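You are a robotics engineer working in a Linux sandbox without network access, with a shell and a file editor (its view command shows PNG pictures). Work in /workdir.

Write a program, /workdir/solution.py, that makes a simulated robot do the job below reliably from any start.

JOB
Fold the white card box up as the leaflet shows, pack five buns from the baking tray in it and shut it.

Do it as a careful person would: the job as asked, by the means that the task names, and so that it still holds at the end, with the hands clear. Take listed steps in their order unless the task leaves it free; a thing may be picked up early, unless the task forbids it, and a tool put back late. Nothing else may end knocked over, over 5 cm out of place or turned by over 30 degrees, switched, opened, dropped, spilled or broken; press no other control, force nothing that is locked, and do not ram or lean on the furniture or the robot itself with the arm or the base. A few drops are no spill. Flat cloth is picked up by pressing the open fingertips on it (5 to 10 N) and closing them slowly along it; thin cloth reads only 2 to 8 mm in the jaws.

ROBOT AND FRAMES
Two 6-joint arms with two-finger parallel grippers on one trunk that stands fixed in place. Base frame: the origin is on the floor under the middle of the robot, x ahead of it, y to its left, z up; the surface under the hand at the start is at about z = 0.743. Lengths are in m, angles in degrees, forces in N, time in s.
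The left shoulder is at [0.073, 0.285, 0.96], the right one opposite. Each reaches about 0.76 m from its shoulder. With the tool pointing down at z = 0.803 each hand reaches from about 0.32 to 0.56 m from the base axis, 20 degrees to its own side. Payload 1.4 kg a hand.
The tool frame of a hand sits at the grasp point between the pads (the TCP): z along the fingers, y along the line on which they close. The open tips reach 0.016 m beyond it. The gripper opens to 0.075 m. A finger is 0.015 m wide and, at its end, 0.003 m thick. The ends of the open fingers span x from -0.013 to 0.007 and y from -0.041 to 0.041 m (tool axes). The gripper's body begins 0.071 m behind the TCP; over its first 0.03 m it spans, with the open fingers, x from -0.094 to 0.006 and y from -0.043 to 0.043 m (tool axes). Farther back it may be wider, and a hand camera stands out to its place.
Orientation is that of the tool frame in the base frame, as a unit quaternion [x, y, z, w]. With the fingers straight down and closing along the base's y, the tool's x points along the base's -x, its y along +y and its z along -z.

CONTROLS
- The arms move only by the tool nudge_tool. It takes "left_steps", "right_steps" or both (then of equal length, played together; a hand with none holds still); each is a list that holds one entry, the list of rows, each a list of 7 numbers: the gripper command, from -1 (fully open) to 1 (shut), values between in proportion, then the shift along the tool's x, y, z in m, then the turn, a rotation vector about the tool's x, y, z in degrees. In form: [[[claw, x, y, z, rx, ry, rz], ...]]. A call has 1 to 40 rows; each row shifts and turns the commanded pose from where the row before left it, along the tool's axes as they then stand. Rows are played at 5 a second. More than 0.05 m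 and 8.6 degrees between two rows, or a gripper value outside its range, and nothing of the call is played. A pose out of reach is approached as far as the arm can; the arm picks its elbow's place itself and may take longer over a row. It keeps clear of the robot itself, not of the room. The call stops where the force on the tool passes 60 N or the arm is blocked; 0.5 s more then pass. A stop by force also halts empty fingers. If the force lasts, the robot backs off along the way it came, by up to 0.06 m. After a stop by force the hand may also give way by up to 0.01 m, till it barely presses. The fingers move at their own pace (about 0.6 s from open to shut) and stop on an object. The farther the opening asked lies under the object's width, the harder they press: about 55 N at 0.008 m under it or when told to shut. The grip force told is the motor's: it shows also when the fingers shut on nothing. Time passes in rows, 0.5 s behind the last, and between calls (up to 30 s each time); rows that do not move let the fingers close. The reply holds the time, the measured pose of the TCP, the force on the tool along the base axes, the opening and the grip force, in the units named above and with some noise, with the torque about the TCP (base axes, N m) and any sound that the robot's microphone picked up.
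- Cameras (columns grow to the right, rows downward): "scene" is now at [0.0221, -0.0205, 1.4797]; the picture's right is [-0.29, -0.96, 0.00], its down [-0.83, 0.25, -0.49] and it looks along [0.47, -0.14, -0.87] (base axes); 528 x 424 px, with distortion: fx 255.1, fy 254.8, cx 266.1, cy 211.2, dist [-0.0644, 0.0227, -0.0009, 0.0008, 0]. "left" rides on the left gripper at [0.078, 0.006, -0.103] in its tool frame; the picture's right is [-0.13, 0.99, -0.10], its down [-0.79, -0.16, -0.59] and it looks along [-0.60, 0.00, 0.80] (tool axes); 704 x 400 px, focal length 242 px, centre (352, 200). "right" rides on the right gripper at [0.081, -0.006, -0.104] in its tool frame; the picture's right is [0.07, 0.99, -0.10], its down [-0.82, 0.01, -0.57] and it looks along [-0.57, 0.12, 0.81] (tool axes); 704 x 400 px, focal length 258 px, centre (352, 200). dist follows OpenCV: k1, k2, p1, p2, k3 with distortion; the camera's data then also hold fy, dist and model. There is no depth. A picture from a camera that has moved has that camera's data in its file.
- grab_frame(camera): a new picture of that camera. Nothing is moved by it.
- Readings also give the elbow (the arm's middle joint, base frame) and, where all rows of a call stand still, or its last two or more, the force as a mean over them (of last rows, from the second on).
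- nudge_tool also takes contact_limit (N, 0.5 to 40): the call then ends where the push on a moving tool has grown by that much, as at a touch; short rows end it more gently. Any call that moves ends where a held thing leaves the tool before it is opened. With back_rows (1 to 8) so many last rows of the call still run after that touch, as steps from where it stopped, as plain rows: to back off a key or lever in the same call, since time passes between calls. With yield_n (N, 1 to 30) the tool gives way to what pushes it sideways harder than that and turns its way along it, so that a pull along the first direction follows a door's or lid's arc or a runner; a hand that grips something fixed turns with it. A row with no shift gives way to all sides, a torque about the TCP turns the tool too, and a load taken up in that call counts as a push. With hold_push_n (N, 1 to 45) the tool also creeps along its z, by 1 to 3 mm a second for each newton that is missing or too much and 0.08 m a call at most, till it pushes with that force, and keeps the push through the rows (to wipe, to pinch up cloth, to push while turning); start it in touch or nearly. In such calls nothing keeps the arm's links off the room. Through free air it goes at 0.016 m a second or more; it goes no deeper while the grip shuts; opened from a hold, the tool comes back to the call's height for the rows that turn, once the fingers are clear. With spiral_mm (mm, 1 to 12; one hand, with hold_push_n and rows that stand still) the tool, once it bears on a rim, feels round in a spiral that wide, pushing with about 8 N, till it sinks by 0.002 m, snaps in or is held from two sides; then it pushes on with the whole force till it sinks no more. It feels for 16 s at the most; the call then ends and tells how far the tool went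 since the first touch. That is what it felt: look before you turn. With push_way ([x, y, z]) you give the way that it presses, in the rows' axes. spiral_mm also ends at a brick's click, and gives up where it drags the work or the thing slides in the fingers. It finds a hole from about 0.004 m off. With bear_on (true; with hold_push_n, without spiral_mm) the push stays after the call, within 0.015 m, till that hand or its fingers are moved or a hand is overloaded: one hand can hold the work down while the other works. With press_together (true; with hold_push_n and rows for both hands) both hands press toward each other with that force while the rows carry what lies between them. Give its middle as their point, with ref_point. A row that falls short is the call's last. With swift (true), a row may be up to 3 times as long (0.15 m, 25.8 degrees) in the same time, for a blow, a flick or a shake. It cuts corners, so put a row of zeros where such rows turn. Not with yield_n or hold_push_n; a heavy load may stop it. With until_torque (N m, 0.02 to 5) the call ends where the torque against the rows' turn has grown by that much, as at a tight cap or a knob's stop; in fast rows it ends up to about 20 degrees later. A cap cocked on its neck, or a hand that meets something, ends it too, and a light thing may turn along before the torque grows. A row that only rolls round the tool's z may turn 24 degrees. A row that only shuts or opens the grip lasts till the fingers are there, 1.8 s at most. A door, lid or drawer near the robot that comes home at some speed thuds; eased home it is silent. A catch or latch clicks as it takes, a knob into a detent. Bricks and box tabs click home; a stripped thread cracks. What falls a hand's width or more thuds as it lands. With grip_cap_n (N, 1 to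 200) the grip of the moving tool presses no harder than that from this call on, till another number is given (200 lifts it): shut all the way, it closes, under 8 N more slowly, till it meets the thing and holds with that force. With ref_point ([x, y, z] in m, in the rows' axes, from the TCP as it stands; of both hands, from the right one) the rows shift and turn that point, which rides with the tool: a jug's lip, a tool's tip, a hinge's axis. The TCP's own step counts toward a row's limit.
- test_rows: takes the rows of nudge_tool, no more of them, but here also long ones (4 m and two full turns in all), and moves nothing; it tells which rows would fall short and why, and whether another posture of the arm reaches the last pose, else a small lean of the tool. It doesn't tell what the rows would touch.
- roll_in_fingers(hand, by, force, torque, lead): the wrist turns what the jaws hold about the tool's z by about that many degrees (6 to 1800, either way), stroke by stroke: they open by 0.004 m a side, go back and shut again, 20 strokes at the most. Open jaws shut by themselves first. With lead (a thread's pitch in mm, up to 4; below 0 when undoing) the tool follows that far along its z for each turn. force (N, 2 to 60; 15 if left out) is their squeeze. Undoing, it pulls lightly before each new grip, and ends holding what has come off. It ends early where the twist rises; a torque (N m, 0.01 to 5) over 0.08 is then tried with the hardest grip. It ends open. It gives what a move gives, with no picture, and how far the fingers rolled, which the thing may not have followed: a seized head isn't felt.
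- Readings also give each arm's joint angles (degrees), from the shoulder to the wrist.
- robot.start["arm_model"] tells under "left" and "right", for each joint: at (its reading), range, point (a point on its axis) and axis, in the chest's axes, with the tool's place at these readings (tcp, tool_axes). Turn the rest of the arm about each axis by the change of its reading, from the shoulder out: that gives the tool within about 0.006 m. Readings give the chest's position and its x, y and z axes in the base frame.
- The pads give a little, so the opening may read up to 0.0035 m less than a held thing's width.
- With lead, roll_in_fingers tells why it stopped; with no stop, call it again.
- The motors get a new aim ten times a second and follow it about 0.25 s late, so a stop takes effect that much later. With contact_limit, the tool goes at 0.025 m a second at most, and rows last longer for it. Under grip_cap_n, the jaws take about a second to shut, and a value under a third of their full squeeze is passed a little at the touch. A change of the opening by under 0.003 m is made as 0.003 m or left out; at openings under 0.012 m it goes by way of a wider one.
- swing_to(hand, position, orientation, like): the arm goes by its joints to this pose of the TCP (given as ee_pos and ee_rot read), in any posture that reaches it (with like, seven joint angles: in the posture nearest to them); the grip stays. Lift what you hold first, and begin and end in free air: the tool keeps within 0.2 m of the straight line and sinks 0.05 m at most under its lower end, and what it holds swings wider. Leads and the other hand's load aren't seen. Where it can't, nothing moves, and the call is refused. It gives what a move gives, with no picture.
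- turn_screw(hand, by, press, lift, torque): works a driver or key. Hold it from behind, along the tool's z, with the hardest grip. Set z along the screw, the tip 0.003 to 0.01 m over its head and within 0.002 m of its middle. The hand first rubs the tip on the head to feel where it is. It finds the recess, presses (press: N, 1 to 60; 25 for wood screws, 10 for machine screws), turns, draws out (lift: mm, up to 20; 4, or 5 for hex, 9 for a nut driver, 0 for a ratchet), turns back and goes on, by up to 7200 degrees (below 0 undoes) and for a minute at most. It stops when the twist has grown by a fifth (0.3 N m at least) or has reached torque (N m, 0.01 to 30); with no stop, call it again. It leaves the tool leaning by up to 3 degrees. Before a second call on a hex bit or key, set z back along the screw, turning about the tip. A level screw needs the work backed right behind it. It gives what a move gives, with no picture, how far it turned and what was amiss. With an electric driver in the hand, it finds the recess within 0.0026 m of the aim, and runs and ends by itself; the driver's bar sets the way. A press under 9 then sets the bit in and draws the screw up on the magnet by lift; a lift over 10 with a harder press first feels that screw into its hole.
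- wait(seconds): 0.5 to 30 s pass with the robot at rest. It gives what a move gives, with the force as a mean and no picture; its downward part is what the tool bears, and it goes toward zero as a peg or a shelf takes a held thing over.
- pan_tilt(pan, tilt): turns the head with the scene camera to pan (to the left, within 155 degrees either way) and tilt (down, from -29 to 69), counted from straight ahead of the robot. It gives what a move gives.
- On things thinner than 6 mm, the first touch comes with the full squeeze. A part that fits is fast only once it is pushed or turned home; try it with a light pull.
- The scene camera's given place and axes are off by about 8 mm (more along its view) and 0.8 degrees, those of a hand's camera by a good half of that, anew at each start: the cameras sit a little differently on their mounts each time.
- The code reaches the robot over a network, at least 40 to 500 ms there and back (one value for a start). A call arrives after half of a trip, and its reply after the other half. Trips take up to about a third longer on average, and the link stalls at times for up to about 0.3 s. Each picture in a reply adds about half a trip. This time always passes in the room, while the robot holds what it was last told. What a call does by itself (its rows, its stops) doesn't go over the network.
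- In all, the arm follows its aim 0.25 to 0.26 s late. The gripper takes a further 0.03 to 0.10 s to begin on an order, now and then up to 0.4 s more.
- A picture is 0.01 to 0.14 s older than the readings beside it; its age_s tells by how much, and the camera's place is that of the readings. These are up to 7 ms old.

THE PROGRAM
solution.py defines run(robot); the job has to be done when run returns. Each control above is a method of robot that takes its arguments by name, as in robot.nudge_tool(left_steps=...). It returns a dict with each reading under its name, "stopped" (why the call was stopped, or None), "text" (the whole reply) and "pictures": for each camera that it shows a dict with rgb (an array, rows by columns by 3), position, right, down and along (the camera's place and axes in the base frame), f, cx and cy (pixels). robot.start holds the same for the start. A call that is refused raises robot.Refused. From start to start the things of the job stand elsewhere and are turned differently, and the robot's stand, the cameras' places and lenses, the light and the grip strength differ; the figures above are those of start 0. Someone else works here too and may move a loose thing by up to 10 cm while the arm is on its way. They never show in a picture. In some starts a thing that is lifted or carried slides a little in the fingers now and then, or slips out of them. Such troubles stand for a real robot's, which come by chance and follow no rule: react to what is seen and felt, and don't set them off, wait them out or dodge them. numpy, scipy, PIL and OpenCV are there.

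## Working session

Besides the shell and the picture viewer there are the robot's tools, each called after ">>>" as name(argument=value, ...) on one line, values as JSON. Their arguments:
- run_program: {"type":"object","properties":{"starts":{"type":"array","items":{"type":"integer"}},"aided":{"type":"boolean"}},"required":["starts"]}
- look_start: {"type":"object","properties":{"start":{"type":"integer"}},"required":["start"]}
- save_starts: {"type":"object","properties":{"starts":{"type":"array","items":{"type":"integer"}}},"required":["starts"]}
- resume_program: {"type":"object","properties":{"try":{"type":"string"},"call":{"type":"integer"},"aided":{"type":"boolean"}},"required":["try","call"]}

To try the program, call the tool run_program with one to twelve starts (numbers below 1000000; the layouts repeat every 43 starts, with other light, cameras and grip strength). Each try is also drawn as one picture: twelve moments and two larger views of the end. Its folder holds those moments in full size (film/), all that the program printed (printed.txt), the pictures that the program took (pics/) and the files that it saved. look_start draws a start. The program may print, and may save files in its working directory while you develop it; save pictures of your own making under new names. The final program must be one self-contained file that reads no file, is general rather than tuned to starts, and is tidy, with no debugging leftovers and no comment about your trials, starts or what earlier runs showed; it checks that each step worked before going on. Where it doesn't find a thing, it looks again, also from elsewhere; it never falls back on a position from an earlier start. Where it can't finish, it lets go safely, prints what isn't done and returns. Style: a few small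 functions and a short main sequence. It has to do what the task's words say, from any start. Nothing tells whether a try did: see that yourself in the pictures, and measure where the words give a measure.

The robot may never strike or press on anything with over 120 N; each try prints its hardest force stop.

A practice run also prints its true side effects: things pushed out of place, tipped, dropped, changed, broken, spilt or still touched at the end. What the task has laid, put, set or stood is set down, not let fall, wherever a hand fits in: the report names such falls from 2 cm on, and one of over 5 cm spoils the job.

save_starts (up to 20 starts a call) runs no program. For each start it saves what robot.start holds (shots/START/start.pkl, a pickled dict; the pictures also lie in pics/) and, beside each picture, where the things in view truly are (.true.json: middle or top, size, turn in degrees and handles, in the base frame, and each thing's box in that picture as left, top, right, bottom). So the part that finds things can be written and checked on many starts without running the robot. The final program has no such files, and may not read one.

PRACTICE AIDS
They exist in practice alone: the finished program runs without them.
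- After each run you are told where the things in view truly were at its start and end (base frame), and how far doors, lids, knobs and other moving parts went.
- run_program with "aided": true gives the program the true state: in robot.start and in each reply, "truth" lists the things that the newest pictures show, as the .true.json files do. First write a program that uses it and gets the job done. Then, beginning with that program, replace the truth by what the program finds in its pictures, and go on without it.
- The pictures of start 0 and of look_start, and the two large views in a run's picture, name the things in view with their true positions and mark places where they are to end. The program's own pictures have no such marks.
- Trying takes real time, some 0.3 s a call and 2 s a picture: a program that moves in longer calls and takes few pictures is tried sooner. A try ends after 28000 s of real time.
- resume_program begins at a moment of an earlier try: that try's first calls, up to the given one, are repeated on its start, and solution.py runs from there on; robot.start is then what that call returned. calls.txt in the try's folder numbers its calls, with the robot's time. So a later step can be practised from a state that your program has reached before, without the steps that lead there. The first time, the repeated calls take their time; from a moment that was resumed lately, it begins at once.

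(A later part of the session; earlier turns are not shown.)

```bash
cd /workdir && cat buns.py job.py
```

```text
# ---------------------------------------------------------------- the buns

SEATS = [(37, 55), (-37, 55), (0, 5), (37, -45), (-37, -45)]
GENTLE = 3.5  # N
PINK, CRUST = (1, -1.7, 0.7), (0.3, 0.3, -0.6)  # weights of red, green and blue


def beyond_walls(box, points):
    return abs(carry(inv(box.pose), points)[..., :2]).max(-1) - 91


def ring(image, radius):
    """For each pixel, the values on a circle round it, sorted."""
    return np.sort([np.roll(image, (round(radius * cos(a)), round(radius * sin(a))), (0, 1)) for a in range(0, 360, 18)], axis=0)


def find_buns(view, box, colour=PINK):
    """The middles of round patches of a bun's size that have more of a colour than what is around them; the clearest first."""
    image, places = from_above(view, box.level(15), 2)
    tint = cv2.GaussianBlur(np.log(np.float32(image) + 20) @ np.float32(colour), (0, 0), 1)
    inside, around = ring(tint, 8.5), ring(tint, 16.5)
    scores = cv2.GaussianBlur(inside[2] - np.where(beyond_walls(box, places) < -18, around[4], around[13]), (0, 0), 2)
    scores *= (norm(places - view.camera()[:3, 3], axis=2) < (330 if view.arm else 1100)) & (places[..., Y] < box.pose[Y, 3] + 170)
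    peaks = np.argwhere((scores == cv2.dilate(scores, np.ones((29, 29)))) & (scores > 0.07) & (inside[10] > 0.15))
    return [places[i, j] for i, j in sorted(peaks, key=lambda peak: -scores[tuple(peak)])][:len(SEATS)]


def all_buns(arm, box, table):
    """The buns that the head sees. If it misses any, the hand looks too; last come those that lie on their face."""
    head = table.view()
    locate(head, box, ["back wall"])
    buns = find_buns(head, box)
    if len(buns) < len(SEATS):
        spots = [arm.over(shift(430, y, box.level(130)) @ turn(Z, 30), 0) for y in (-300, -120, box.pose[Y, 3] - 60)]
        for found in [find_buns(view, box) for view in views_from(arm, spots)] + [find_buns(head, box, CRUST)]:
            buns += [bun for bun in found if all(norm(bun - other) > 40 for other in buns)]
        park(arm)
    return buns[:len(SEATS)]


def hand_on(arm, box, place, width, others, yaws, lean, rise):
    """The pose on a bun in this place that is within reach, keeps the fingers clear of the walls
    and the other buns, and leans about as much as asked."""
    parts = [(x, side * (width / 2 + 3 + 0.36 * z), z) for side in (-1, 1) for z in (0, 20, 50) for x in (-9, 8 + 0.8 * z)]

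    def pose(way):
        return shift(*place[:2], box.level(2)) @ turn(Z, way[0]) @ turn(Y, -way[1])

    def worth(way):
        fingers = carry(pose(way), parts)
        gaps = [6, (np.sign(beyond_walls(box, place)) * beyond_walls(box, fingers)).min(), *(norm(fingers - bun, axis=1).min() - 27 for bun in others)]
        reach = min(3, arm.ease([pose(way), shift(z=rise) @ pose(way)]), arm.room(pose(way)) / 3)
        return min(gaps) + 4 * reach - abs(way[1] - lean) / 6 - abs(arm.joints(pose(way))[5]) / 60

    return pose(max(itertools.product(yaws, range(0, 45, 4)), key=worth))


def free_side(view, hold):
    """Toward which finger (-1 to 1) the floor beside a bun is bare."""
    colours = pick(view.soft, np.array([view.pixels(carry(hold, [(0, side * y, 5) for y in range(36, 52, 3)])) for side in (1, -1)]))
    bare = (colours.min(2) / colours.max(2)).mean(1)
    return np.clip(8 * (bare[0] - bare[1]), -1, 1)


def take_bun(arm, box, bun, lean):
    """Ease the bun that is nearest to this place off the tray's rim, and close the fingers gently on its base."""
    others, level = [], 140
    for _ in range(4):
        hold = hand_on(arm, box, bun, 74, others, range(-180, 180, 10), lean, 76)
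        arm.travel(arm.over(hold, box.level(68)), box.level(level)).to().go()
        buns = sorted(find_buns(glance(arm), box), key=lambda other: norm(other - bun))
        if not buns:
            raise Failed("a bun is not where it was")
        settled = norm(buns[0] - bun) < 6 and (others or not buns[1:])
        bun, others, level = buns[0], buns[1:], 68
        if settled:
            break
    hold = shift(*(bun - hold[:3, 3])[:2]) @ hold
    side = free_side(arm.view, hold)
    for aside, height in (0, 45), (0, 15), (16, 13), (10, 13), (10, 0):
        arm.to(shift(z=height) @ hold @ shift(0, aside * side), 64, step=7, rows=3)
    arm.to(rows=2).to(width=0, rows=12).go(GENTLE)
    return arm.aim


def move_bun(arm, box, bun, seat, seated):
    """Set a bun down on its seat, or back in its place if the way there is barred."""
    inside = beyond_walls(box, bun) < 0
    hold, rise = take_bun(arm, box, bun, 4 if inside else 20), 38 if inside else 70
    lean, heading = math.degrees(math.asin(hold[Z, X])), twist(box.pose)[5]
    down = hand_on(arm, box, carry(box.pose, [*seat, 15]), 62, seated, (heading + 90, heading - 90), lean, rise)
    down = inv(box.pose) @ shift(z=1 + 22 * abs(down[Z, X] - hold[Z, X])) @ down
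    if 35 < arm.opening() < 62:
        with suppress(Failed):
            arm.to(shift(z=12) @ hold, step=4).to(shift(z=rise) @ hold, step=12)
            approach(arm, box, shift(z=rise) @ box.pose @ down, rise, 0, GENTLE)
            hold = box.pose @ down
        arm.travel(shift(z=rise) @ hold, box.level(rise), 0).go(GENTLE)
        if arm.opening() < 20:
            return
        arm.to(hold, step=7).to(rows=2).go(GENTLE)
    arm.to(width=max(55, arm.opening() + 10), rows=4).to(hold @ shift(z=30), step=8).go(GENTLE)


# ---------------------------------------------------------------- the job

LOCKED = dict.fromkeys(carried_by("front wall") + ["left side", "right side", "left front ear", "right front ear"], 89)


def fetch_the_blank(left, right, box, table):
    for draws_left in (3, 2, 1, 0):
        view = table.view()
        if find_blank(view, box) < 0.3:
            raise Failed("the flat box is not to be seen")
        table.chart(view, box)
        goal = table.station(box, 410, 230, twist(box.pose)[5], 0, 82)
        if box.is_at(goal, 25) or not draws_left:
            return
        draw(left, box, goal)
        park(left)


def calibrate_the_left_arm(left, right, box, table):
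    seen = box.pose
    spots = [shift(0, 70, 110) @ turn(Z, -90), shift(40, 20, 120) @ turn(Y, -20) @ turn(Z, 70), shift(-70, 120, 130) @ turn(Y, 15)]
    if calibrate(left, box, spots, 3) < 0.68:
        raise Failed("the views do not agree")
    move = shift(*(left.reading() - left.pose())[:3, 3])
    left.rebase(move)
    box.pose = move @ box.pose
    table.drift = box.pose @ inv(seen) @ table.drift


def raise_the_sides(left, right, box, table):
    sides = [("left side", 30, 82), ("right side", -30, 64)]
    crease(left, box, *sides[int(box.pose[X, 3] < 395)][:2], 145, 60)
    for name, along, footing in sides:
        slide(left, box, table.station(box, 410, 230, -1, 3, footing))
        crease(left, box, name, along, 145, 77)


def calibrate_the_right_arm(left, right, box, table):
    known = box.pose
    left.travel(box.pose @ shift(0, 150, 130) @ turn(Z, -90), 0).go()
    spots = [shift(0, -170, 70) @ turn(Z, 80) @ turn(Y, -15), shift(-60, -130, 120) @ turn(X, 15) @ turn(Z, 20),
             shift(30, -160, 120) @ turn(X, 20) @ turn(Z, 140)]
    if calibrate(right, box, spots, 0) < 0.48:
        raise Failed("the views do not agree")
    right.rebase(known @ inv(box.pose))
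    box.pose = known


def fold_the_ears(left, right, box, table):
    slide(left, box, table.station(box, 410, 230, -1, 3, 64))
    for x, lean, names in (65, 3, ("left front ear", "left back ear")), (-58, 12, ("right back ear", "right front ear")):
        pin(right, box, [shift(x, -183, 1.5) @ turn(Y, -lean - more) @ turn(X, 23 + more) for more in (0, 4, 8, 12)], 20)
        look(left, box)
        for name in names:
            fold_ear(left, box, name, 145 if "front" in name else 152)
    park(right.to())


def crease_the_front(left, right, box, table):
    slide(left, box, table.station(box, 410, 230, -1, 3, 64))
    crease(left, box, "inner wall", 0, 165, 74)
    crease(left, box, "front wall", 0, 90, 22)


def lock_the_front(left, right, box, table):
    if box.angles["front wall"] < 80:
        slide(left, box, table.station(box, 390, 195, -20, 6, 76, 610))
        pin(left, box, [shift(0, 10, 1.5) @ turn(X, -28) @ way for way in leans(0, 10, -10)], 30)
        roll_front(right, box)
        park(right)
        box.angles.update(LOCKED if right.clicked else {"front wall": 52, "wall top": 43, "inner wall": 70})
        look(left.to(), box, ["front wall"])
    if box.angles["front wall"] < 80:
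        raise Failed("the tabs did not click home")
    box.angles.update(LOCKED)


def fold_the_wings_and_the_flap(left, right, box, table):
    slide(left, box, table.station(box, 405, 140, 2, 3, 25))
    crease(left, box, "lid flap", 0, 96, 42)
    crease(left, box, "right lid wing", -100, 165, 86)
    slide(left, box, table.station(box, 430, 140, 0, 6, 70))
    crease(left, box, "left lid wing", 100, 165, 86)


def raise_the_back_wall(left, right, box, table):
    slide(left, box, table.station(box, 390, 130, -8, 3, 97, 590))
    left.travel(box.pose @ shift(0, 300, 100), box.level(100)).go()
    pin(right, box, [shift(0, -20, 1.5) @ turn(X, 30) @ way for way in leans(0, -10, -20)], 22)
    look(left, box, ["lid flap"])
    raise_back(left, box)
    right.to().go(30)
    park(right)
    park(left)
    if table.angle(box, "back wall") < 20:
        raise Failed("the back wall sank back")


def pack_the_buns(left, right, box, table):
    """The right hand brings the buns in, the nearest first; the left one passes the first two on to the back."""
    for _ in range(16):
        buns, seated = all_buns(right, box, table), []
        for seat in SEATS:
            place = carry(box.pose, [*seat, 15])
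            buns.sort(key=lambda bun: norm(bun - (place if beyond_walls(box, bun) < 0 else right.foot[:3, 3])))
            if not buns:
                raise Failed("a bun is not to be seen")
            if norm(buns[0] - place) > 13:
                break
            seated.append(buns.pop(0))
        else:
            return
        arm = left if carry(inv(box.pose), buns[0])[Y] > -90 else right
        move_bun(arm, box, buns[0], seat if arm is left else SEATS[max(2, len(seated))], seated)
        park(arm)
    raise Failed("the buns do not stay in their places")


def shut_the_lid(left, right, box, table):
    approach(right, box, box.pose @ shift(0, -110, 100) @ turn(Z, 80) @ turn(Y, -15), 100)
    shut(left, right, box)
    pressed = table.view()
    left.to(behind_lid(box, 150), step=5).to(behind_lid(box, 95)).to(behind_lid(box, 50)).go()
    park(right)
    park(left)
    if stays_down(box, pressed, table.view()) < 0.6:
        box.angles.update({"back wall": 52, "lid": 55, "lid flap": 60})
        raise Failed("the lid sprang open")


STEPS = [fetch_the_blank, calibrate_the_left_arm, raise_the_sides, calibrate_the_right_arm, fold_the_ears, crease_the_front,
         lock_the_front, fold_the_wings_and_the_flap, raise_the_back_wall, pack_the_buns, shut_the_lid]


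def let_go(*arms):
    for arm in arms:
        arm.forget()
        with suppress(Failed):
            arm.to(width=min(OPEN, arm.opening() + 20), rows=5).go()
    for arm in arms:
        with suppress(Failed):
            arm.to(arm.over(arm.aim, arm.aim[Z, 3] + 50), step=10).go()
        with suppress(Failed):
            park(arm)


def attempt(step, left, right, box, table):
    """Do a step. If it fails, let go, see anew how the box lies, and try again."""
    for count in range(4):
        try:
            if count and step is not fetch_the_blank:
                match([table.view()], box, 40)
            if count and STEPS.index(step) in range(2, 9):
                left.travel(shift(*box.pose[:2, 3], box.level(120)) @ shift(-40, 40), 0).go()
                look(left, box, [name for name in PANELS if 8 < box.angles[name] < 70 and name != "wall top"])
            step(left, right, box, table)
            return True
        except (Failed, table.robot.Refused) as trouble:
            print(f"Trying to {step.__name__.replace('_', ' ')}: {trouble}.")
            let_go(right, left)
    return False


def run(robot):
    left, right = Arm(robot, "left"), Arm(robot, "right")
    left.other, right.other = right, left
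    box, table = Box(np.eye(4)), Table(robot)
    park(left)
    park(right)
    for done, step in enumerate(STEPS):
        if not attempt(step, left, right, box, table):
            print("Not done:", ", ".join(step.__name__.replace("_", " ") for step in STEPS[done:]))
            return
```

```bash
cd /workdir && cat dev.py mk.py ed.py
```

```text
import pickle, base64, traceback, sys, zlib
np.set_printoptions(precision=1, suppress=True, linewidth=170)
RESUME, RESUMES = None, []
G = {}
SHORT = {"left side": "Ls", "right side": "Rs", "left front ear": "LF", "right front ear": "RF", "left back ear": "LB", "right back ear": "RB", "front wall": "fw", "wall top": "wt", "inner wall": "iw", "back wall": "bw", "lid": "lid", "left lid wing": "Lw", "right lid wing": "Rw", "lid flap": "fl"}
LONG = {v: k for k, v in SHORT.items()}
TRUE = {}


def note(*a):
    with open("notes.txt", "a") as f:
        print(*a, file=f)


def take_truth(r):
    for t in r.get("truth", []):
        if t["name"].startswith("white card box"):
            TRUE[t["name"][15:]] = t
    TRUE["buns"] = [np.multiply(1000, t["centre"]) for t in r.get("truth", []) if t["name"] == "bun"]
    TRUE["now"] = {t["name"][15:] for t in r.get("truth", [])}


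def true_box():
    c = np.array(TRUE[""]["centre"]) * 1000
    a = TRUE[""]["yaw"]
    piv = {"front wall": -90, "back wall": 90, "left side": 180, "right side": 0}
    ds = [np.angle(complex(*(np.array(TRUE[k]["pivot"]) * 1000 - c)[:2]) * np.exp(-1j * np.radians(a + v))) for k, v in piv.items() if k in TRUE["now"]]
    box = Box(shift(*c) @ turn(Z, a + np.degrees(np.mean(ds + [0]))))
    for k in SHORT:
        if k in TRUE:
            box.angles[k] = TRUE[k]["now"]
    return box


def truth_text():
    if "" not in TRUE:
        return ""
    t = TRUE[""]
    out = f"box {' '.join(str(round(v * 1000)) for v in t['centre'])} {t['yaw']:.0f}" + (f" tilt {t['tilt']}" if t["tilt"] else "")
    return out + "".join(f" {s}{'' if k in TRUE['now'] else '?'}{TRUE[k]['now']:.0f}" for k, s in SHORT.items() if k in TRUE and abs(TRUE[k]["now"]) > 1.5)


class Spy:
    def __init__(self, robot):
        self.real, self.start, self.Refused, self.log = robot, dict(robot.start), robot.Refused, []
        self.n0, self.told = 0, []
        if RESUME:
            self.start = dict(RESUME["start"], **robot.start)
            TRUE.update(RESUME["true"])
            self.n0 = RESUME["n"]
        self.last = self.start
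        take_truth(robot.start)

    def state(self):
        out = {k: {n: v for n, v in o.__dict__.items() if n not in ("robot", "queue", "reply", "view", "other")} for k, o in G.items()}
        return pickle.dumps(dict(out, n=self.n0 + len(self.log), true=TRUE, start={k: v for k, v in dict(self.start, **self.last).items() if k not in ("pictures", "truth")}))

    def __getattr__(self, name):
        def call(**kw):
            r = getattr(self.real, name)(**kw)
            if name == "test_rows":
                if "every row is in reach" not in r["text"]:
                    note("   TEST", r["text"][:260].replace("\n", " "))
                self.log.append(dict(self.last, call=name, pictures={}))
                self.log[-1]["state"] = self.state()
                return r
            take_truth(r) if "truth" in r else 0
            self.log.append(dict(r, call=name))
            words = [self.n0 + len(self.log), name[:4]]
            if "left_ee_pos" in r:
                self.last = r
            else:
                self.log[-1] = dict(self.last, **self.log[-1])
            for side in ("left", "right"):
                if side + "_steps" in kw and name == "nudge_tool" and side in G:
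                    a = G[side]
                    a.reply = r
                    B = G["box"].pose
                    p, g = inv(B) @ a.pose(), inv(B) @ a.aim
                    words[1:] = [f"{r['t']:.0f}s", side[0], np.round(p[:3, 3]).astype(int), "err", np.round(np.r_[(p - g)[:3, 3], twist(p @ inv(g))[3:]]).astype(int), f"w {a.opening():.1f}/{a.width:.0f}"] + ([f"F{np.round(r[side + '_force']).astype(int)} g{r[side + '_grasp_force']:.0f}"] if norm(r[side + "_force"]) > 6 else [])
            extra = [l for l in r.get("text", "").split("\n") if not l.startswith(("t:", "left_", "right_", "chest", "head", "left joints", "right joints"))]
            if name != "grab_frame":
                now = truth_text().split()
                note(*words, "|", *now[1:5] * (now[:5] != self.told[:5]), *[w for w in now[5:] if w not in self.told and "?" not in w], *extra)
                self.told = [w.replace("?", "") for w in now]
            self.log[-1]["state"] = self.state()
            return r
        return call

    def mark(self, text=""):
        if self.log:
            self.log[-1]["state"] = self.state()
        note("##", text, "call", self.n0 + len(self.log), truth_text())


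def run(robot):
    global RESUME
    if RESUMES:
        RESUME = min(RESUMES, key=lambda s: abs(s["start"]["t"] - robot.start["t"]))
    spy = Spy(robot)
    L, R = G["left"], G["right"] = Arm(spy, "left"), Arm(spy, "right")
    G["box"] = Box(np.eye(4))
    L.other, R.other = R, L
    table = Table(spy)
    try:
        if RESUME:
            for k in G:
                G[k].__dict__.update(RESUME[k])
            table.__dict__.update(RESUME["table"])
            for k in ("left", "right"):
                glance(G[k])
        else:
            park(L), park(R)
        main(L, R, G["box"], table)
    except SystemError:
        pass
    except Exception:
        print(traceback.format_exc()[-600:])
    finally:
        spy.grab_frame(camera="scene")
        robot.pan_tilt(pan=150, tilt=-25)
        pickle.dump(spy.log, open("log.pkl", "wb"))
        pickle.dump({k: v for k, v in table.__dict__.items() if k != "robot"}, open("table.pkl", "wb"))


FIRST, LAST, TROUBLES = 0, 99, []


def main(L, R, box, table):
    for k, step in list(enumerate(STEPS))[FIRST:LAST]:
        ok = attempt(step, L, R, box, table)
        L.robot.mark(f"{k} {step.__name__}")
        if not ok:
            return print("NOT DONE", k)


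def let_go(*arms, real=let_go):
    note("!! FAILED", sys.exc_info()[1], [f"{f.name}:{f.lineno}" for f in traceback.extract_tb(sys.exc_info()[2]) if f.name != "g"][1:])
    real(*arms)
    TROUBLES.append(1)
    if len(TROUBLES) > 2 or arms[0].reply["t"] > 3000:
        raise SystemError("enough")


def find_buns(view, box, real=find_buns):
    buns = real(view, box)
    note("    buns", *[np.round(carry(inv(box.pose), b)[:2]).astype(int) for b in buns], "true", *([np.round(carry(inv(true_box().pose), b)).astype(int) for b in TRUE.get("buns", [])] if "" in TRUE else []))
    return buns


def watched(f):
    def g(arm, box, *a, **k):
        r = f(arm, box, *a, **k)
        if "" in TRUE:
            t = true_box()
            e = twist(inv(t.pose) @ box.pose)
            note("   ", f.__name__, f"{r:.2f}", "pose err", e[[0, 1, 2, 5]], *[f"{SHORT[n]} {box.angles[n]:.0f}/{t.angles[n]:.0f}" for n in SHORT if abs(box.angles[n] - t.angles[n]) > 2.5], "off", arm.offsets - (arm.usual if f.__name__ != "calibrate" else 0))
        else:
            note("   ", f.__name__, f"{r:.2f}", twist(box.pose)[[0, 1, 2, 5]], *[f"{SHORT[n]}{box.angles[n]:.0f}" for n in SHORT if abs(box.angles[n]) > 2.5])
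        arm.robot.log[-1]["state"] = arm.robot.state()
        return r
    return g


look, calibrate, approach = watched(look), watched(calibrate), watched(approach)


def stays_down(*a, real=stays_down):
    r = real(*a)
    note("    stays_down", round(r, 2))
    return r


def free_side(*a, real=free_side):
    r = real(*a)
    note("    free_side", round(r, 2))
    return r
# mk.py [extra.py] [first:last] [RUN CALL]
import sys,pickle,base64,zlib
A=sys.argv[1:]
extra=[a for a in A if a.endswith('.py')];span=[a for a in A if ':' in a];rest=[a for a in A if a not in extra+span]
src=''.join(open(f).read() for f in ['core.py','see.py','fold.py','buns.py','job.py']+(['dev.py']+extra if A!=['final'] else []))
if span: src+='\nFIRST,LAST=%s,%s\n'%tuple(span[0].split(':'))
sts=[]
for r,c in zip(rest[::2],rest[1::2]):
    log=pickle.load(open(f'runs/{r}/log.pkl','rb'))
    st=[s for s in (pickle.loads(l['state']) for l in log) if s['n']==int(c)][0]
    st['table']=pickle.load(open(f'runs/{r}/table.pkl','rb'));sts.append(st)
if sts: src+='\nRESUMES=pickle.loads(zlib.decompress(base64.b64decode(%r)))\n'%base64.b64encode(zlib.compress(pickle.dumps(sts)))
open('solution.py','w').write(src)
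compile(src,'s','exec')
import re
def sub(f,a,b):
    s=open(f).read(); assert s.count(a)==1,(f,s.count(a),a); open(f,'w').write(s.replace(a,b))
def put(f,name,text):
    """replace the def (top level or method) called name"""
    s=open(f).read()
    m=re.search(r'^( *)def '+name+r'\(.*\n(?:\1 +.*\n|\n(?=\n*\1 +\S))*',s,re.M); assert m,name
    open(f,'w').write(s[:m.start()]+text.lstrip('\n')+s[m.end():])
```

```bash
cd /workdir && cat x6.py; echo ------; cat t43.py; echo ------; cat dry.py; echo -----; cat marks.py; cat nt.sh; ls runs | tail -20
```

```text
def main(left, right, box, table):
    dice, out = np.random.default_rng(1), []
    for arm, sg in (left, 1), (right, -1):
        arm.travel(shift(380, 300 * sg, 900), 0).go()
        for k in range(130):
            y, z = sg * dice.uniform(20, 520), dice.uniform(660, 900)
            if k % 3: y = sg * dice.uniform(150, 400)
            R = turn(Y, -dice.uniform(-15, 35)) @ turn(X, dice.uniform(-25, 25)) @ turn(Z, dice.uniform(-110, 110))
            poses = [shift(x, y, z) @ R for x in range(350, 150, -5)]
            poses = list(itertools.takewhile(lambda p: arm.ease([p]) > 1, poses))
            if len(poses) < 10: continue
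            rows, sent = [], arm.sent
            for p in poses:
                way = twist(inv(sent @ TOOL) @ p @ TOOL); sent = p
                rows.append(np.r_[-1, way[:3] / 1000, way[3:]].tolist())
            try:
                out.append((arm.side, poses, arm.robot.real.test_rows(**{arm.side + "_steps": [rows]})["text"]))
            except arm.robot.Refused as e:
                pass
        park(arm)
    pickle.dump(out, open("probe.pkl", "wb"))
    print(len(out))
------
exec(open('off.py').read())
import glob
D=[]
for d in sorted(sum([glob.glob('runs/'+p+'*') for p in sys.argv[1:]],[])):
    log=pickle.load(open(d+'/log.pkl','rb'))
    G_=[i for i,l in enumerate(log) if l['call']=='grab_frame']
    S=lambda i:pickle.loads(log[i]['state'])
    for a,(i,j) in enumerate(zip(G_,G_[1:])):
        if j-i<12 or 'left' not in log[i]['pictures'] or a+2>=len(G_): continue
        st=S(i);box=restore(st,None);aim=st['left']['aim']
        if not 15<carry(inv(box.pose),aim[:3,3])[2]<30: continue
        name=min(['left side','right side','front wall','inner wall','lid flap','left lid wing','right lid wing'],key=lambda n:norm(carry(inv(box.crease(n)),aim[:3,3])[:2]-({'left side':30,'right side':-30,'left lid wing':100,'right lid wing':-100}.get(n,0),{'inner wall':10,'front wall':33}.get(n,10))))
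        N=[k for k in range(i,j) if log[k]['call']=='nudge_tool']
        if any(log[k]['stopped'] and 'left the tool' not in log[k]['stopped'] for k in N): continue
        rows=[(1000*log[k]['left_gripper_width'],S(k)['left']['width'],log[k]['left_grasp_force']) for k in N if S(k)['left']['width']<74]
        ks=[k for k in G_[a+1:a+6] if 'left' in log[k]['pictures']]
        k=next((k for k in ks[1:] if S(k)['box']['angles'][name]!=S(j)['box']['angles'][name]),None)
        if k is None: continue
        D.append(dict(run=d[5:],n=st['n'],name=name,start=box.angles[name],true0=st['true'][name]['now'],rows=rows,est=S(j)['box']['angles'][name],read=S(k)['box']['angles'][name],true=S(k)['true'][name]['now'],views=[(S(m),log[m]['pictures']['left']) for m in ks if m<=k]))
pickle.dump(D,open('strokes.pkl','wb'));print(len(D))
------
exec(''.join(open(f+'.py').read() for f in 'core see fold buns job'.split()))
import pickle,sys,types
from lay import layout
class Fake:
    class Refused(Exception): pass
    def __init__(s,S): s.start=S;s.r=dict(S,stopped=None,text='click');s.t=0;s.n=0
    def test_rows(s,**k): return {'text':''}
    def pan_tilt(s,**k): pass
    def wait(s,**k): return s.r
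    def nudge_tool(s,grip_cap_n=0,**k):
        s.r=dict(s.r);s.n+=1
        for key,v in k.items():
            side=key[:-6];T=shift(*s.r[side+'_ee_pos']);T[:3,:3]=Rotation.from_quat(s.r[side+'_ee_rot']).as_matrix()
            for row in v[0]: T=T@untwist(row[1:])
            s.t+=len(v[0])/5+.7
            s.r[side+'_ee_pos'],s.r[side+'_ee_rot']=T[:3,3],Rotation.from_matrix(T[:3,:3]).as_quat()
            s.r[side+'_gripper_width']=max((1-row[0])/2*.075,.05 if grip_cap_n<5 else .002)
        return s.r
import lay
exec(''.join(open(f+'.py').read() for f in 'core see fold buns job'.split()))
for st in map(int,sys.argv[1:]):
    robot=Fake(pickle.load(open(f'shots/{st}/start.pkl','rb')))
    bs,_,b=layout(st);b=b[0];first=[shift(*np.multiply(1000,b['centre']))@turn(Z,b['yaw'])]
    BUNS=[np.multiply(1000,u['centre']) for u in bs]
    def find_blank(view,box):
        box.pose=first.pop() if first else shift(410,230,box.level(0))@turn(Z,b['yaw']);return 1
    Table.view=lambda s:None;Table.chart=lambda *a:None;Table.station=lambda s,box,x,y,h,*a,**k:shift(x,y,box.level(0))@turn(Z,h)
    Arm.view=types.SimpleNamespace(play=np.zeros(6),share=1);glance=lambda arm:arm.view
    true_up_bracket=match=locate=lambda *a,**k:1
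    def look(arm,box,loose=()):
        arm.travel(arm.over(arm.aim,box.level(95)),0).to().go()
        for n in loose: box.angles[n]+=8*(box.angles[n]>70)
    find_buns=lambda view,box:list(BUNS)
    free_side=stays_down=lambda *a:1;Table.angle=lambda *a:30
    if st==int(sys.argv[1]): real=move_bun
    def move_bun(arm,box,bun,seat,*a):
        real(arm,box,bun,seat,*a);bun[:]=carry(box.pose,[*seat,15])
    run(robot);print(st,round(robot.t),robot.n,end='; ')
-----
import sys,re,glob
for d in sorted(glob.glob(f'runs/{sys.argv[1]}*')):
    t=0;out=[]
    for l in open(d+'/notes.txt'):
        m=re.match(r'\d+ (\d+)s ',l)
        if m: t=m[1];n=l.split()[0]
        if l.startswith('##'): out.append(f"{l.split()[1]}:{l.split('call ')[1].split()[0]}({t}s)")
        if l.startswith('!!'): out.append(f'!{n}')
    print(d[5:],*out)
# nt.sh RUN a b [width]
awk -v a=$2 -v b=$3 '$1 ~ /^[0-9]+$/ {n=$1} n>=a && n<=b' runs/$1/notes.txt | grep -v 'w 7[45]\.[0-9]/75 |$' | sed 's/  */ /g; s/\[ /[/g; s/wt 89[^ ]* iw [^ ]*//; s/ off \[.*//; s/stops so far: [0-9]*//; s/; the commanded.*//' | cut -c1-${4:-190}
084_start37
084_start7
085_start7
086_start7
087_start7
088_start0
088_start10
088_start14
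088_start18
088_start2
088_start20
088_start27
088_start28
088_start35
088_start37
088_start8
088_start9
089_start35
090_start35
091_start18
```

```bash
cd /workdir && python3 - <<'E'
import pickle,numpy as np
S=pickle.load(open('strokes.pkl','rb')) if False else None
E
ls -la strokes.pkl; nproc; free -g; df -h . | tail -1; cat strokes.py; cat latch.py
```

```text
-rw-r--r-- 1 agent agent 737581064 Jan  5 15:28 strokes.pkl
2
               total        used        free      shared  buff/cache   available
Mem:               3           0           2           0           0           3
Swap:              0           0           0
/dev/vda        252G  9.4G   72G  12% /
# one line per lever stroke: width/angle(lateral error) per stage
import sys,pickle,re,numpy as np
exec(open('off.py').read())
run=sys.argv[1];lo,hi=(int(sys.argv[2]),int(sys.argv[3])) if len(sys.argv)>2 else (0,99999)
cur=None;ang={}
for line in open(f'runs/{run}/notes.txt'):
    w=line.split()
    if w[0].isdigit(): n=int(w[0])
    if w[0].isdigit() and '|' in line:
        for k,v in re.findall(r' ([A-Za-z]{2,3})(-?\d+)',line.split('|')[1]): ang[k]=int(v)
    if not lo<=n<=hi: continue
    if w[0]=='approach': cur=[];a0=dict(ang);n0=n
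    elif w[0].isdigit() and cur is not None and 'err' in line:
        e=[int(v) for v in re.search(r'err \[(.*?)\]',line)[1].split()]
        cur.append((float(re.search(r' w ([\d.]+)',line)[1]),dict(ang),e))
    elif w[0]=='look' and cur:
        ks=['Ls','Rs','fw','iw','fl','Lw','Rw']
        k=max(ks,key=lambda k:max(c[1].get(k,0) for c in cur)-min([c[1].get(k,0) for c in cur]+[a0.get(k,0)]))
        ax,sg={'Ls':(0,-1),'Rs':(0,1),'fw':(1,-1),'iw':(1,-1),'fl':(1,1),'Lw':(0,-1),'Rw':(0,1)}[k]
        print(n0,k,*[f"{c[0]:.0f}/{c[1].get(k,0)}{'+%d'%c[1].get('wt',0) if k=='iw' else ''}({sg*c[2][ax]})" for c in cur[:7]],'->',cur[-1][1].get(k,0),*re.findall(k+r' (-?\d+)/',line));cur=None
    elif w[0] in('##','!!'): print(line.strip()[:150])
exec(open('off.py').read())
import glob
for d in sorted(glob.glob('runs/'+sys.argv[1]+'*')):
    log=pickle.load(open(d+'/log.pkl','rb'));out=[]
    for i,l in enumerate(log):
        if l['call']=='nudge_tool':
            st=pickle.loads(l['state']);T=st['true']
            if 'wall top' in T and T['wall top']['now']>55:
                a=[T[k]['now'] for k in ('front wall','wall top','inner wall')]
                y=49*-cos(a[0])-6.7*cos(a[0]+a[1])-48.7*cos(sum(a))
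                out.append(f"w{1000*l['right_gripper_width']:.1f},F{l['right_force'][2]:.0f}:{a[0]:.1f},{a[1]:.0f},y{y:.1f}")
                if 'click' in l['text']: break
    print(d[5:],len(out),*out[-int(sys.argv[2]):])
```

```bash
cd /workdir && cp -r core.py see.py fold.py buns.py job.py dev.py old/ 2>/dev/null; mkdir -p old/r088 && cp core.py see.py fold.py buns.py job.py dev.py old/r088/; cat off.py; python3 - <<'E'
import pickle,numpy as np
D=pickle.load(open('strokes.pkl','rb'))
L=[{k:v for k,v in d.items() if k!='views'} for d in D]
pickle.dump(L,open('strokes_small.pkl','wb'))
for n in sorted({d['name'] for d in L}):
    print(n)
    print('  ',*[f"{d['true0']:.0f}>{d['est']:.0f}:{d['true']:.0f}" for d in sorted([d for d in L if d['name']==n and d['start']>=8],key=lambda d:d['est'])])
    print('  bites',*[f"{d['true']:.0f}" for d in L if d['name']==n and d['start']<8])
E
```

```text
import pickle,sys,time,types
exec(''.join(open(f+'.py').read() for f in 'core see fold buns job dev'.split()))
def frames(run):
    log=pickle.load(open(f'runs/{run}/log.pkl','rb'))
    for l in log:
        if l['call']=='grab_frame':
            st=pickle.loads(l['state'])
            TRUE.clear();TRUE.update(st['true'])
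            cam=list(l['pictures'])[0]
            arm=None
            if cam!='scene':
                arm=Arm(types.SimpleNamespace(start=st['start']),cam)
                arm.state=st[cam]
            yield st,cam,arm,l['pictures'][cam]
def overlay(view,box,scale=2):
    im=cv2.resize(view.rgb[...,::-1],None,fx=scale,fy=scale,interpolation=cv2.INTER_CUBIC)
    view.card=view.cardness(box)
    px,ac,sight,like=view.profiles(box,np.linspace(-2,2,9))
    for p,a,s,l in zip(px,ac,sight,like.max(1)):
        if s: cv2.circle(im,tuple(np.int32(np.round(((p+.5)*scale-.5)*16))),20,(0,200,0) if l>.08 else (0,0,255),-1,cv2.LINE_AA,4)
    return im
def restore(st,arm):
    box=Box(np.eye(4));box.__dict__.update(st['box']);box.angles=dict(box.angles)
    if arm: arm.__dict__.update(arm.state)
    return box
def tile(ims,cols=2):
    h,w=max(i.shape[0] for i in ims),max(i.shape[1] for i in ims)
    ims=[np.pad(i,((0,h-i.shape[0]),(0,w-i.shape[1]),(0,0))) for i in ims];ims+=[ims[0]*0]*(-len(ims)%cols)
    cv2.imwrite('v/a.png',np.vstack([np.hstack(ims[i:i+cols]) for i in range(0,len(ims),cols)]))
front wall
   10>34:18 15>35:24 0>35:12 14>36:25 12>36:23 15>36:25 13>36:21 14>36:24 13>36:23 11>37:21 14>37:24 14>38:22 12>38:19 18>38:26 14>39:22 17>39:27 21>40:29 16>41:26 21>42:35
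  bites 7 21 0 0 14 14 14 12 0 13 16 10 14 15 14 0 0 11 15 17 13
inner wall
   13>34:20 12>35:18 12>35:20 14>36:22 16>37:22 18>40:25 22>41:30 18>41:25 12>41:19 14>42:21 22>43:34 22>43:33 12>43:18 18>44:28 25>45:33 19>45:29 21>45:29 20>45:28 14>45:22 25>46:33 27>46:40 24>47:34 20>47:29 25>47:36 28>48:39 29>49:42 30>51:42 28>55:44 23>55:41 25>55:43 33>56:42 28>56:44 28>56:43 29>56:44 29>57:44 36>71:69 42>72:68 33>72:74 34>72:70 42>73:76 33>73:68 44>73:79 40>73:73 44>73:78 39>73:73 42>73:71 44>74:81 43>74:77 44>74:79 41>74:77 34>74:76 69>77:85 68>77:84 43>78:72
  bites 12 12 12 14 28 -0 12 16 13 25 11 23 9 18 14 12 24 13 14 28 14 14 11 25 13 27
left lid wing
   28>50:45 28>50:46 28>51:43 28>51:46 27>51:46 28>52:45 28>52:47 29>54:46 46>55:57 29>56:49 29>58:54 29>78:82 30>78:82 30>78:82 57>78:95 46>81:84 46>81:91 45>81:91 43>81:85 47>81:91 82>81:94 45>81:90 49>81:92 82>81:93 83>81:93
  bites 3 29 29 0 28 30 28 28 28 2 29 28 29 30 27 1 28
left side
   10>32:26 21>39:35 21>40:34 21>40:34 21>40:33 23>40:36 22>40:36 22>40:35 23>41:35 18>42:28 23>42:34 13>43:24 21>44:33 20>44:31 22>46:31 22>47:31 31>47:42 22>47:31 23>47:31 24>47:33 31>50:43 31>50:44 34>51:46 33>52:44 26>53:48 28>54:49 36>68:60 31>70:68 34>70:64 35>71:68 33>71:67 36>71:71 34>71:76 31>71:68 33>71:72 42>72:71 35>72:77 35>72:74 44>72:76 44>72:73 46>72:76 43>72:76 48>73:78 60>73:79 49>73:76 64>74:80 68>74:79 67>74:82 68>75:80 74>75:81 71>75:82 76>75:82 71>75:80 76>75:83 73>75:80 78>76:83 76>76:81 76>77:82
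  bites 13 22 22 0 21 22 0 22 0 21 18 0 21 22 0 0 0 0 0 20 23 23 21 23 0 21 10 23
lid flap
   26>47:42 27>50:41 27>51:43 28>51:46 28>52:44 27>53:48 26>53:48 27>53:46 27>54:48 27>54:49 41>55:53 28>55:48 27>55:48 44>56:56 27>57:51
  bites 1 27 27 28 27 0 27 27 26 1 27 27 27 26 1 28 28
right lid wing
   14>39:32 11>39:31 13>40:33 10>46:27 25>48:43 28>52:42 25>52:40 25>53:39 26>53:40 25>54:39 26>54:40 27>54:40 27>55:41 29>63:37 32>79:77 33>79:80 40>79:72 39>79:72 40>80:87 37>80:80 31>80:70 40>80:86 39>80:87 40>81:85 72>81:93 77>81:92 80>81:93 43>81:90 72>81:91 41>81:84 80>81:93 70>81:92
  bites 1 26 10 14 13 25 26 25 0 0 1 2 25 0 27 7 29 11 0 1 0 0 28 25
right side
   18>38:31 18>38:31 13>38:26 20>40:33 21>40:33 21>41:32 23>41:36 19>43:28 4>43:18 4>44:18 26>45:37 21>45:30 18>46:26 18>46:26 18>47:25 19>47:29 24>47:31 21>47:30 28>48:35 29>48:40 26>49:32 25>49:33 33>50:44 31>51:40 30>51:41 28>51:33 30>51:37 33>53:44 33>54:39 34>54:45 31>54:33 26>54:48 33>54:41 31>56:37 32>58:39 32>66:58 33>71:68 33>71:68 37>71:69 35>71:62 44>71:70 33>71:69 39>71:68 40>71:71 44>72:73 41>72:72 37>72:67 37>72:73 40>72:75 39>72:74 45>72:69 41>72:77 36>73:70 62>73:79 48>73:70 58>73:78 69>74:79 67>74:79 68>74:80 68>74:78 71>74:80 73>74:79 75>75:82 72>75:80 70>75:79 69>75:79 69>75:79 73>75:81 74>75:80 70>76:79
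  bites 4 18 21 19 19 19 18 4 21 21 8 24 0 13 0 21 0 21 18 20 20 5 23 20
```

```bash
cd /workdir && rm strokes.pkl; grep -h TEST runs/088*/notes.txt | cut -c1-270 | awk '!s[$0]++' | head -8; grep '!!' runs/088*/notes.txt | cut -c5-200; grep -h -o 'stopped[^;]*' runs/088*/notes.txt | sed 's/[0-9.]\+/N/g' | sort | uniq -c; grep -h '^## [78]' runs/08[48]*/notes.txt | cut -c1-200
```

```text
   TEST left hand would fall short: row 8, 9, 10, 11 (row 8: the arm would meet the robot's body; short by 0.003 m and 1.0 degrees; no clear posture reaches the last pose from here; it does with the tool turned by [-1.0, 15.0, 3.0] degrees about the base axes)
   TEST left hand would fall short: row 6, 9, 10, 11 (row 6: the arm would meet the robot's body; short by 0.006 m and 1.0 degrees; no clear posture reaches the last pose from here; it does with the tool turned by [-3.0, 29.0, 6.0] degrees about the base axes)
   TEST left hand would fall short: row 8, 9, 10, 11 (row 8: the arm would meet the robot's body; short by 0.004 m and 1.0 degrees; no clear posture reaches the last pose from here; it does with the tool turned by [-1.0, 15.0, 3.0] degrees about the base axes)
   TEST left hand would fall short: row 6 (row 6: the arm would meet the other arm; short by 0.023 m and 0.0 degrees; no clear posture reaches the last pose from here; it does with the tool turned by [-15.0, 2.0, -2.0] degrees about the base axes)
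   TEST left hand would fall short: row 7 (row 7: the arm would meet the other arm; short by 0.033 m and 0.0 degrees; no clear posture reaches the last pose from here; it does with the tool turned by [-15.0, 2.0, -2.0] degrees about the base axes)
   TEST left hand would fall short: row 7 (row 7: the arm would meet the other arm; short by 0.016 m and 0.0 degrees; no clear posture reaches the last pose from here; it does with the tool turned by [-15.0, 2.0, -1.0] degrees about the base axes)
   TEST right hand would fall short: row 3 (row 3: the arm would meet the other arm; short by 0.01 m and 0.0 degrees; another posture of the arm reaches the last pose)
   TEST right hand would fall short: row 6, 7, 8, 9, 10, 11, 12, 13, 14, 15, 16, 17, 18, 19, 20, 21, 22 (row 6: the arm would meet the robot's body; short by 0.004 m and 6.0 degrees; another posture of the arm reaches the last pose)
/088_start0/notes.txt:!! FAILED the left arm was stopped on its way ['crease_the_front:1059', 'crease:749', 'lever:726', 'go:280', 'fail:158']
/088_start0/notes.txt:!! FAILED the tabs did not click home ['lock_the_front:1071']
/088_start10/notes.txt:!! FAILED the tabs did not click home ['lock_the_front:1071']
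/088_start10/notes.txt:!! FAILED the box did not come along ['raise_the_back_wall:1084', 'slide:778']
/088_start10/notes.txt:!! FAILED the box is not to be seen ['raise_the_back_wall:1084', 'slide:776', 'look:579']
/088_start14/notes.txt:!! FAILED the left arm has no room for its work ['raise_the_sides:1032', 'crease:749', 'lever:726', 'go:273', 'fail:158']
/088_start14/notes.txt:!! FAILED the left arm has no room for its work ['raise_the_sides:1032', 'crease:749', 'lever:726', 'go:273', 'fail:158']
/088_start14/notes.txt:!! FAILED the left arm has no room for its work ['raise_the_sides:1032', 'crease:749', 'lever:726', 'go:273', 'fail:158']
/088_start2/notes.txt:!! FAILED the tabs did not click home ['lock_the_front:1071']
/088_start2/notes.txt:!! FAILED the tabs did not click home ['lock_the_front:1071']
/088_start2/notes.txt:!! FAILED the tabs did not click home ['lock_the_front:1071']
/088_start20/notes.txt:!! FAILED the left arm was stopped on its way ['raise_the_sides:1029', 'crease:749', 'lever:728', 'go:280', 'fail:158']
/088_start20/notes.txt:!! FAILED the tabs did not click home ['lock_the_front:1071']
/088_start20/notes.txt:!! FAILED the tabs did not click home ['lock_the_front:1071']
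/088_start27/notes.txt:!! FAILED the box is not to be seen ['fold_the_ears:1050', 'look:579']
/088_start27/notes.txt:!! FAILED the box is not to be seen ['fold_the_ears:1050', 'look:579']
/088_start27/notes.txt:!! FAILED the box is not to be seen ['fold_the_ears:1050', 'look:579']
/088_start28/notes.txt:!! FAILED the box is not to be seen ['crease_the_front:1059', 'crease:750', 'look:579']
/088_start35/notes.txt:!! FAILED the tabs did not click home ['lock_the_front:1071']
/088_start37/notes.txt:!! FAILED the left arm was stopped on its way ['raise_the_sides:1032', 'crease:749', 'lever:728', 'go:280', 'fail:158']
/088_start37/notes.txt:!! FAILED the left arm was stopped on its way ['crease_the_front:1059', 'crease:749', 'lever:728', 'go:280', 'fail:158']
/088_start37/notes.txt:!! FAILED the right arm has no room for its work ['lock_the_front:1067', 'park:691', 'go:273', 'fail:158']
/088_start8/notes.txt:!! FAILED the right front ear would not fold ['fold_the_ears:1052', 'fold_ear:814']
/088_start8/notes.txt:!! FAILED the left arm was stopped on its way ['crease_the_front:1059', 'crease:749', 'lever:728', 'go:280', 'fail:158']
/088_start8/notes.txt:!! FAILED the right arm was stopped on its way ['lock_the_front:1066', 'roll_front:830', 'go:280', 'fail:158']
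/088_start9/notes.txt:!! FAILED the tabs did not click home ['lock_the_front:1071']
/088_start9/notes.txt:!! FAILED the left arm was stopped on its way ['fold_the_wings_and_the_flap:1080', 'crease:749', 'lever:734', 'go:280', 'fail:158']
/088_start9/notes.txt:!! FAILED the right arm has no room for its work ['pack_the_buns:1111', 'move_bun:982', 'take_bun:963', 'go:273', 'fail:158']
      1 stopped in row N (left hand): the arm was blocked (hand on something outside)
      5 stopped in row N (left hand): the force on the tool passed its limit at N N (the readings are from after the stop)
      1 stopped in row N (left hand): the held thing left the tool
      1 stopped in row N (right hand): the force on the tool passed its limit at N N (the readings are from after the stop)
     15 stopped in row N (right hand): the held thing left the tool
      3 stopped on its way ['crease_the_front:N', 'crease:N', 'lever:N', 'go:N', 'fail:N']
      1 stopped on its way ['fold_the_wings_and_the_flap:N', 'crease:N', 'lever:N', 'go:N', 'fail:N']
      1 stopped on its way ['lock_the_front:N', 'roll_front:N', 'go:N', 'fail:N']
      2 stopped on its way ['raise_the_sides:N', 'crease:N', 'lever:N', 'go:N', 'fail:N']
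## 7 fold_the_wings_and_the_flap call 1121 box 425 138 745 -1 Ls89 Rs89 LF?90 RF?90 LB87 RB87 fw?89 wt?85 iw?94 Lw84 Rw92 fl51
## 8 raise_the_back_wall call 1176 box 389 130 744 -10 Ls89 Rs?89 LF?90 RF?90 LB88 RB87 fw?89 wt?85 iw?94 bw33 Lw84 Rw92 fl42
## 7 fold_the_wings_and_the_flap call 1103 box 440 133 745 -4 Ls89 Rs89 LF?90 RF?90 LB86 RB87 fw?90 wt?81 iw?98 Lw84 Rw84 fl47
## 8 raise_the_back_wall call 1151 box 439 134 745 -4 Ls89 Rs?89 LF?90 RF?90 LB87 RB88 fw?90 wt?81 iw?98 bw32 Lw84 Rw84 fl42
## 7 fold_the_wings_and_the_flap call 878 box 424 180 738 -1 Ls89 Rs89 LF?90 RF?90 LB87 RB87 fw?90 wt?80 iw?99 Lw91 Rw92 fl48
## 7 fold_the_wings_and_the_flap call 1110 box 430 132 745 -5 Ls89 Rs89 LF?90 RF?90 LB87 RB87 fw?89 wt?84 iw?95 Lw82 Rw93 fl48
## 8 raise_the_back_wall call 1165 box 464 110 745 -10 Ls89 Rs?89 LF?90 RF?90 LB88 RB?88 fw?89 wt?84 iw?95 bw34 Lw82 Rw93 fl40
## 7 fold_the_wings_and_the_flap call 976 box 429 141 735 0 Ls89 Rs89 LF?90 RF?90 LB87 RB86 fw?89 wt?85 iw?94 Lw91 Rw86 fl43
## 8 raise_the_back_wall call 1031 box 390 134 735 -7 Ls90 Rs?89 LF?90 RF?90 LB87 RB87 fw?89 wt?85 iw?94 bw32 Lw91 Rw86 fl36
## 7 fold_the_wings_and_the_flap call 868 box 437 133 732 -6 Ls89 Rs89 LF?90 RF?90 LB87 RB87 fw?90 wt?82 iw?97 Lw85 Rw87 fl45
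## 8 raise_the_back_wall call 923 box 406 135 732 -4 Ls89 Rs?89 LF?90 RF?90 LB87 RB87 fw?90 wt?82 iw?97 bw32 Lw85 Rw87 fl39
## 7 fold_the_wings_and_the_flap call 818 box 432 139 733 1 Ls89 Rs89 LF?90 RF?90 LB87 RB87 fw?90 wt?81 iw?98 Lw91 Rw90 fl42
## 8 raise_the_back_wall call 873 box 393 132 733 -6 Ls89 Rs?89 LF?90 RF?90 LB87 RB87 fw?90 wt?81 iw?98 bw30 Lw91 Rw90 fl37
## 7 fold_the_wings_and_the_flap call 1323 box 424 139 745 -1 Ls89 Rs89 LF?90 RF?90 LB87 RB87 fw?90 wt?82 iw?97 Lw94 Rw91 fl49
## 8 raise_the_back_wall call 1379 box 392 132 744 -10 Ls90 Rs?89 LF?90 RF?90 LB88 RB87 fw?90 wt?82 iw?97 bw33 Lw94 Rw91 fl41
## 7 fold_the_wings_and_the_flap call 1358 box 438 158 739 1 Ls81 Rs82 LF?85 RF?85 LB87 RB86 fw?55 wt?37 iw?73 Lw90 Rw84 fl48
## 7 fold_the_wings_and_the_flap call 926 box 432 137 751 -1 Ls89 Rs89 LF?90 RF?90 LB86 RB86 fw?90 wt?81 iw?98 Lw92 Rw92 fl52
## 8 raise_the_back_wall call 982 box 445 117 751 -6 Ls90 Rs?89 LF?90 RF?90 LB86 RB86 fw?90 wt?81 iw?98 bw31 Lw92 Rw92 fl46
## 7 fold_the_wings_and_the_flap call 763 box 431 128 745 -5 Ls78 Rs79 LF?82 RF?82 LB87 RB87 iw?25 Lw93 Rw92 fl48
## 8 raise_the_back_wall call 819 box 463 117 746 -10 Ls78 Rs?79 LF?82 RF?82 LB88 RB?87 fw?2 iw?32 bw31 Lw93 Rw92 fl45
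## 7 fold_the_wings_and_the_flap call 1382 box 426 137 743 -1 Ls90 Rs?89 LF90 RF?90 LB87 RB86 fw?90 wt82 iw97 Lw95 Rw?42 fl?46
## 8 raise_the_back_wall call 1438 box 402 129 743 -9 Ls90 Rs?89 LF?90 RF?90 LB88 RB87 fw?90 wt?82 iw?97 bw33 Lw95 Rw42 fl38
## 7 fold_the_wings_and_the_flap call 1229 box 433 133 748 -1 Ls89 Rs89 LF?90 RF?90 LB87 RB87 fw?89 wt?86 iw?94 Lw93 Rw87 fl56
## 8 raise_the_back_wall call 1285 box 392 126 748 -9 Ls89 Rs?89 LF?90 RF?90 LB88 RB?87 fw?89 wt?85 iw?94 bw35 Lw93 Rw87 fl46
```

```bash
cd /workdir && python3 marks.py 088; ./nt.sh 088_start0 505 545 170 | head -60; ls x*.py; cat x5.py
```

```text
088_start0 0:36(46s) 1:47(69s) 2:302(385s) 3:313(405s) 4:375(560s) !518 5:560(790s) !823 6:914(1203s) 7:1323(1706s) 8:1379(1785s) 9:1517(2055s) 10:1608(2140s)
088_start10 0:6(8s) 1:17(29s) 2:270(304s) 3:281(323s) 4:343(462s) 5:560(689s) !823 6:1112(1246s) 7:1358(1520s) !1366 !1400
088_start14 0:21(21s) 1:32(42s) !137 !162 !184
088_start18 0:21(26s) 1:32(47s) 2:294(349s) 3:305(368s) 4:368(512s) 5:533(684s) 6:629(790s) 7:926(1112s) 8:982(1182s) 9:1120(1428s) 10:1211(1502s)
088_start2 0:51(51s) 1:62(72s) 2:435(472s) 3:446(490s) 4:508(633s) 5:660(792s) !923 !1201 !1479
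088_start20 0:51(66s) 1:62(90s) !154 2:324(468s) 3:337(499s) 4:399(660s) 5:564(880s) !827 !1105
088_start27 0:51(64s) 1:62(85s) 2:301(346s) 3:312(363s) !357 !391 !428
088_start28 0:21(27s) 1:32(52s) 2:231(326s) 3:242(348s) 4:305(509s) !441 5:528(801s) 6:528(801s) 7:763(1124s) 8:819(1212s) 9:1066(1742s) 10:1157(1840s)
088_start35 0:51(61s) 1:62(84s) 2:307(407s) 3:318(428s) 4:380(579s) 5:566(813s) !829 6:1026(1354s) 7:1382(1812s) 8:1438(1892s) 9:1576(2168s) 10:1667(2256s)
088_start37 0:21(27s) 1:32(50s) !206 2:294(389s) 3:305(409s) 4:367(563s) !489 5:564(811s) !638
088_start8 0:21(25s) 1:32(47s) 2:284(352s) 3:295(371s) !411 4:488(802s) !597 5:665(1002s) !717
088_start9 0:36(52s) 1:47(77s) 2:269(400s) 3:280(423s) 4:351(612s) 5:503(820s) !768 6:915(1372s) !1148 7:1229(1836s) 8:1285(1924s) !1288
505 720s l [-20 -111 6] err [-5 6 -10 2 1 1] w 57.8/53 F[3 -10 38] g8 | fw36
507 726s l [-18 -130 19] err [-3 0 0 0 1 0] w 74.9/75 | 405 225 745 -3 fw16 iw78
 look 0.83 pose err [-3.4 0.6 1.1 1.4]
 approach 0.84 pose err [-4.3 -0.7 1.1 1.3]
518 739s l [-18 -128 2] err [-3 3 2 1 1 0] w 74.9/75 | , the hardest at 60 N stopped in row 9 (left hand): the force on the tool passed its limit at 60 N (the readings ar
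!! FAILED the left arm was stopped on its way ['crease_the_front:1059', 'crease:749', 'lever:726', 'go:280', 'fail:158']
520 742s r [-131 -730 218] err [0 0 1 0 0 0] w 74.9/75 | , the hardest at 60 N
522 744s l [-16 -130 1] err [2 -2 -1 0 -1 0] w 74.9/75 | , the hardest at 60 N
524 746s r [-132 -730 268] err [-1 0 1 0 0 0] w 74.9/75 | , the hardest at 60 N
526 748s r [-132 -730 214] err [0 -2 0 0 0 0] w 74.9/75 | , the hardest at 60 N
528 750s l [-18 -130 47] err [1 -2 -5 -1 0 0] w 74.9/75 | , the hardest at 60 N
530 754s l [-160 272 204] err [-3 0 -10 -1 0 0] w 74.9/75 | , the hardest at 60 N
533 758s l [-38 37 118] err [3 -2 -2 0 0 0] w 74.9/75 | , the hardest at 60 N
535 760s l [-33 -100 121] err [5 0 1 0 0 0] w 74.9/75 | , the hardest at 60 N
538 763s l [28 47 119] err [4 4 -1 0 0 0] w 74.9/75 | , the hardest at 60 N
 look 0.86 pose err [-0.4 -1.6 1.1 1. ]
541 767s l [-19 -137 26] err [-4 -5 1 0 0 0] w 74.9/75 | , the hardest at 60 N
 approach 0.80 pose err [-4. -0.9 1.1 1.5]
544 771s l [-17 -127 -5] err [-2 4 -5 0 1 1] w 74.9/75 F[1 -1 31] g0 | , the hardest at 60 N
x1.py
x2.py
x3.py
x4.py
x5.py
x6.py
PLAN = [(0, 14), (0, 14, 10), (0, 14, 3), (0, 20, 3), (0, 26, 3), (0, 32, 3), (0, 38, 3), (0, 44, 3), (0, 44, 1)]
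```

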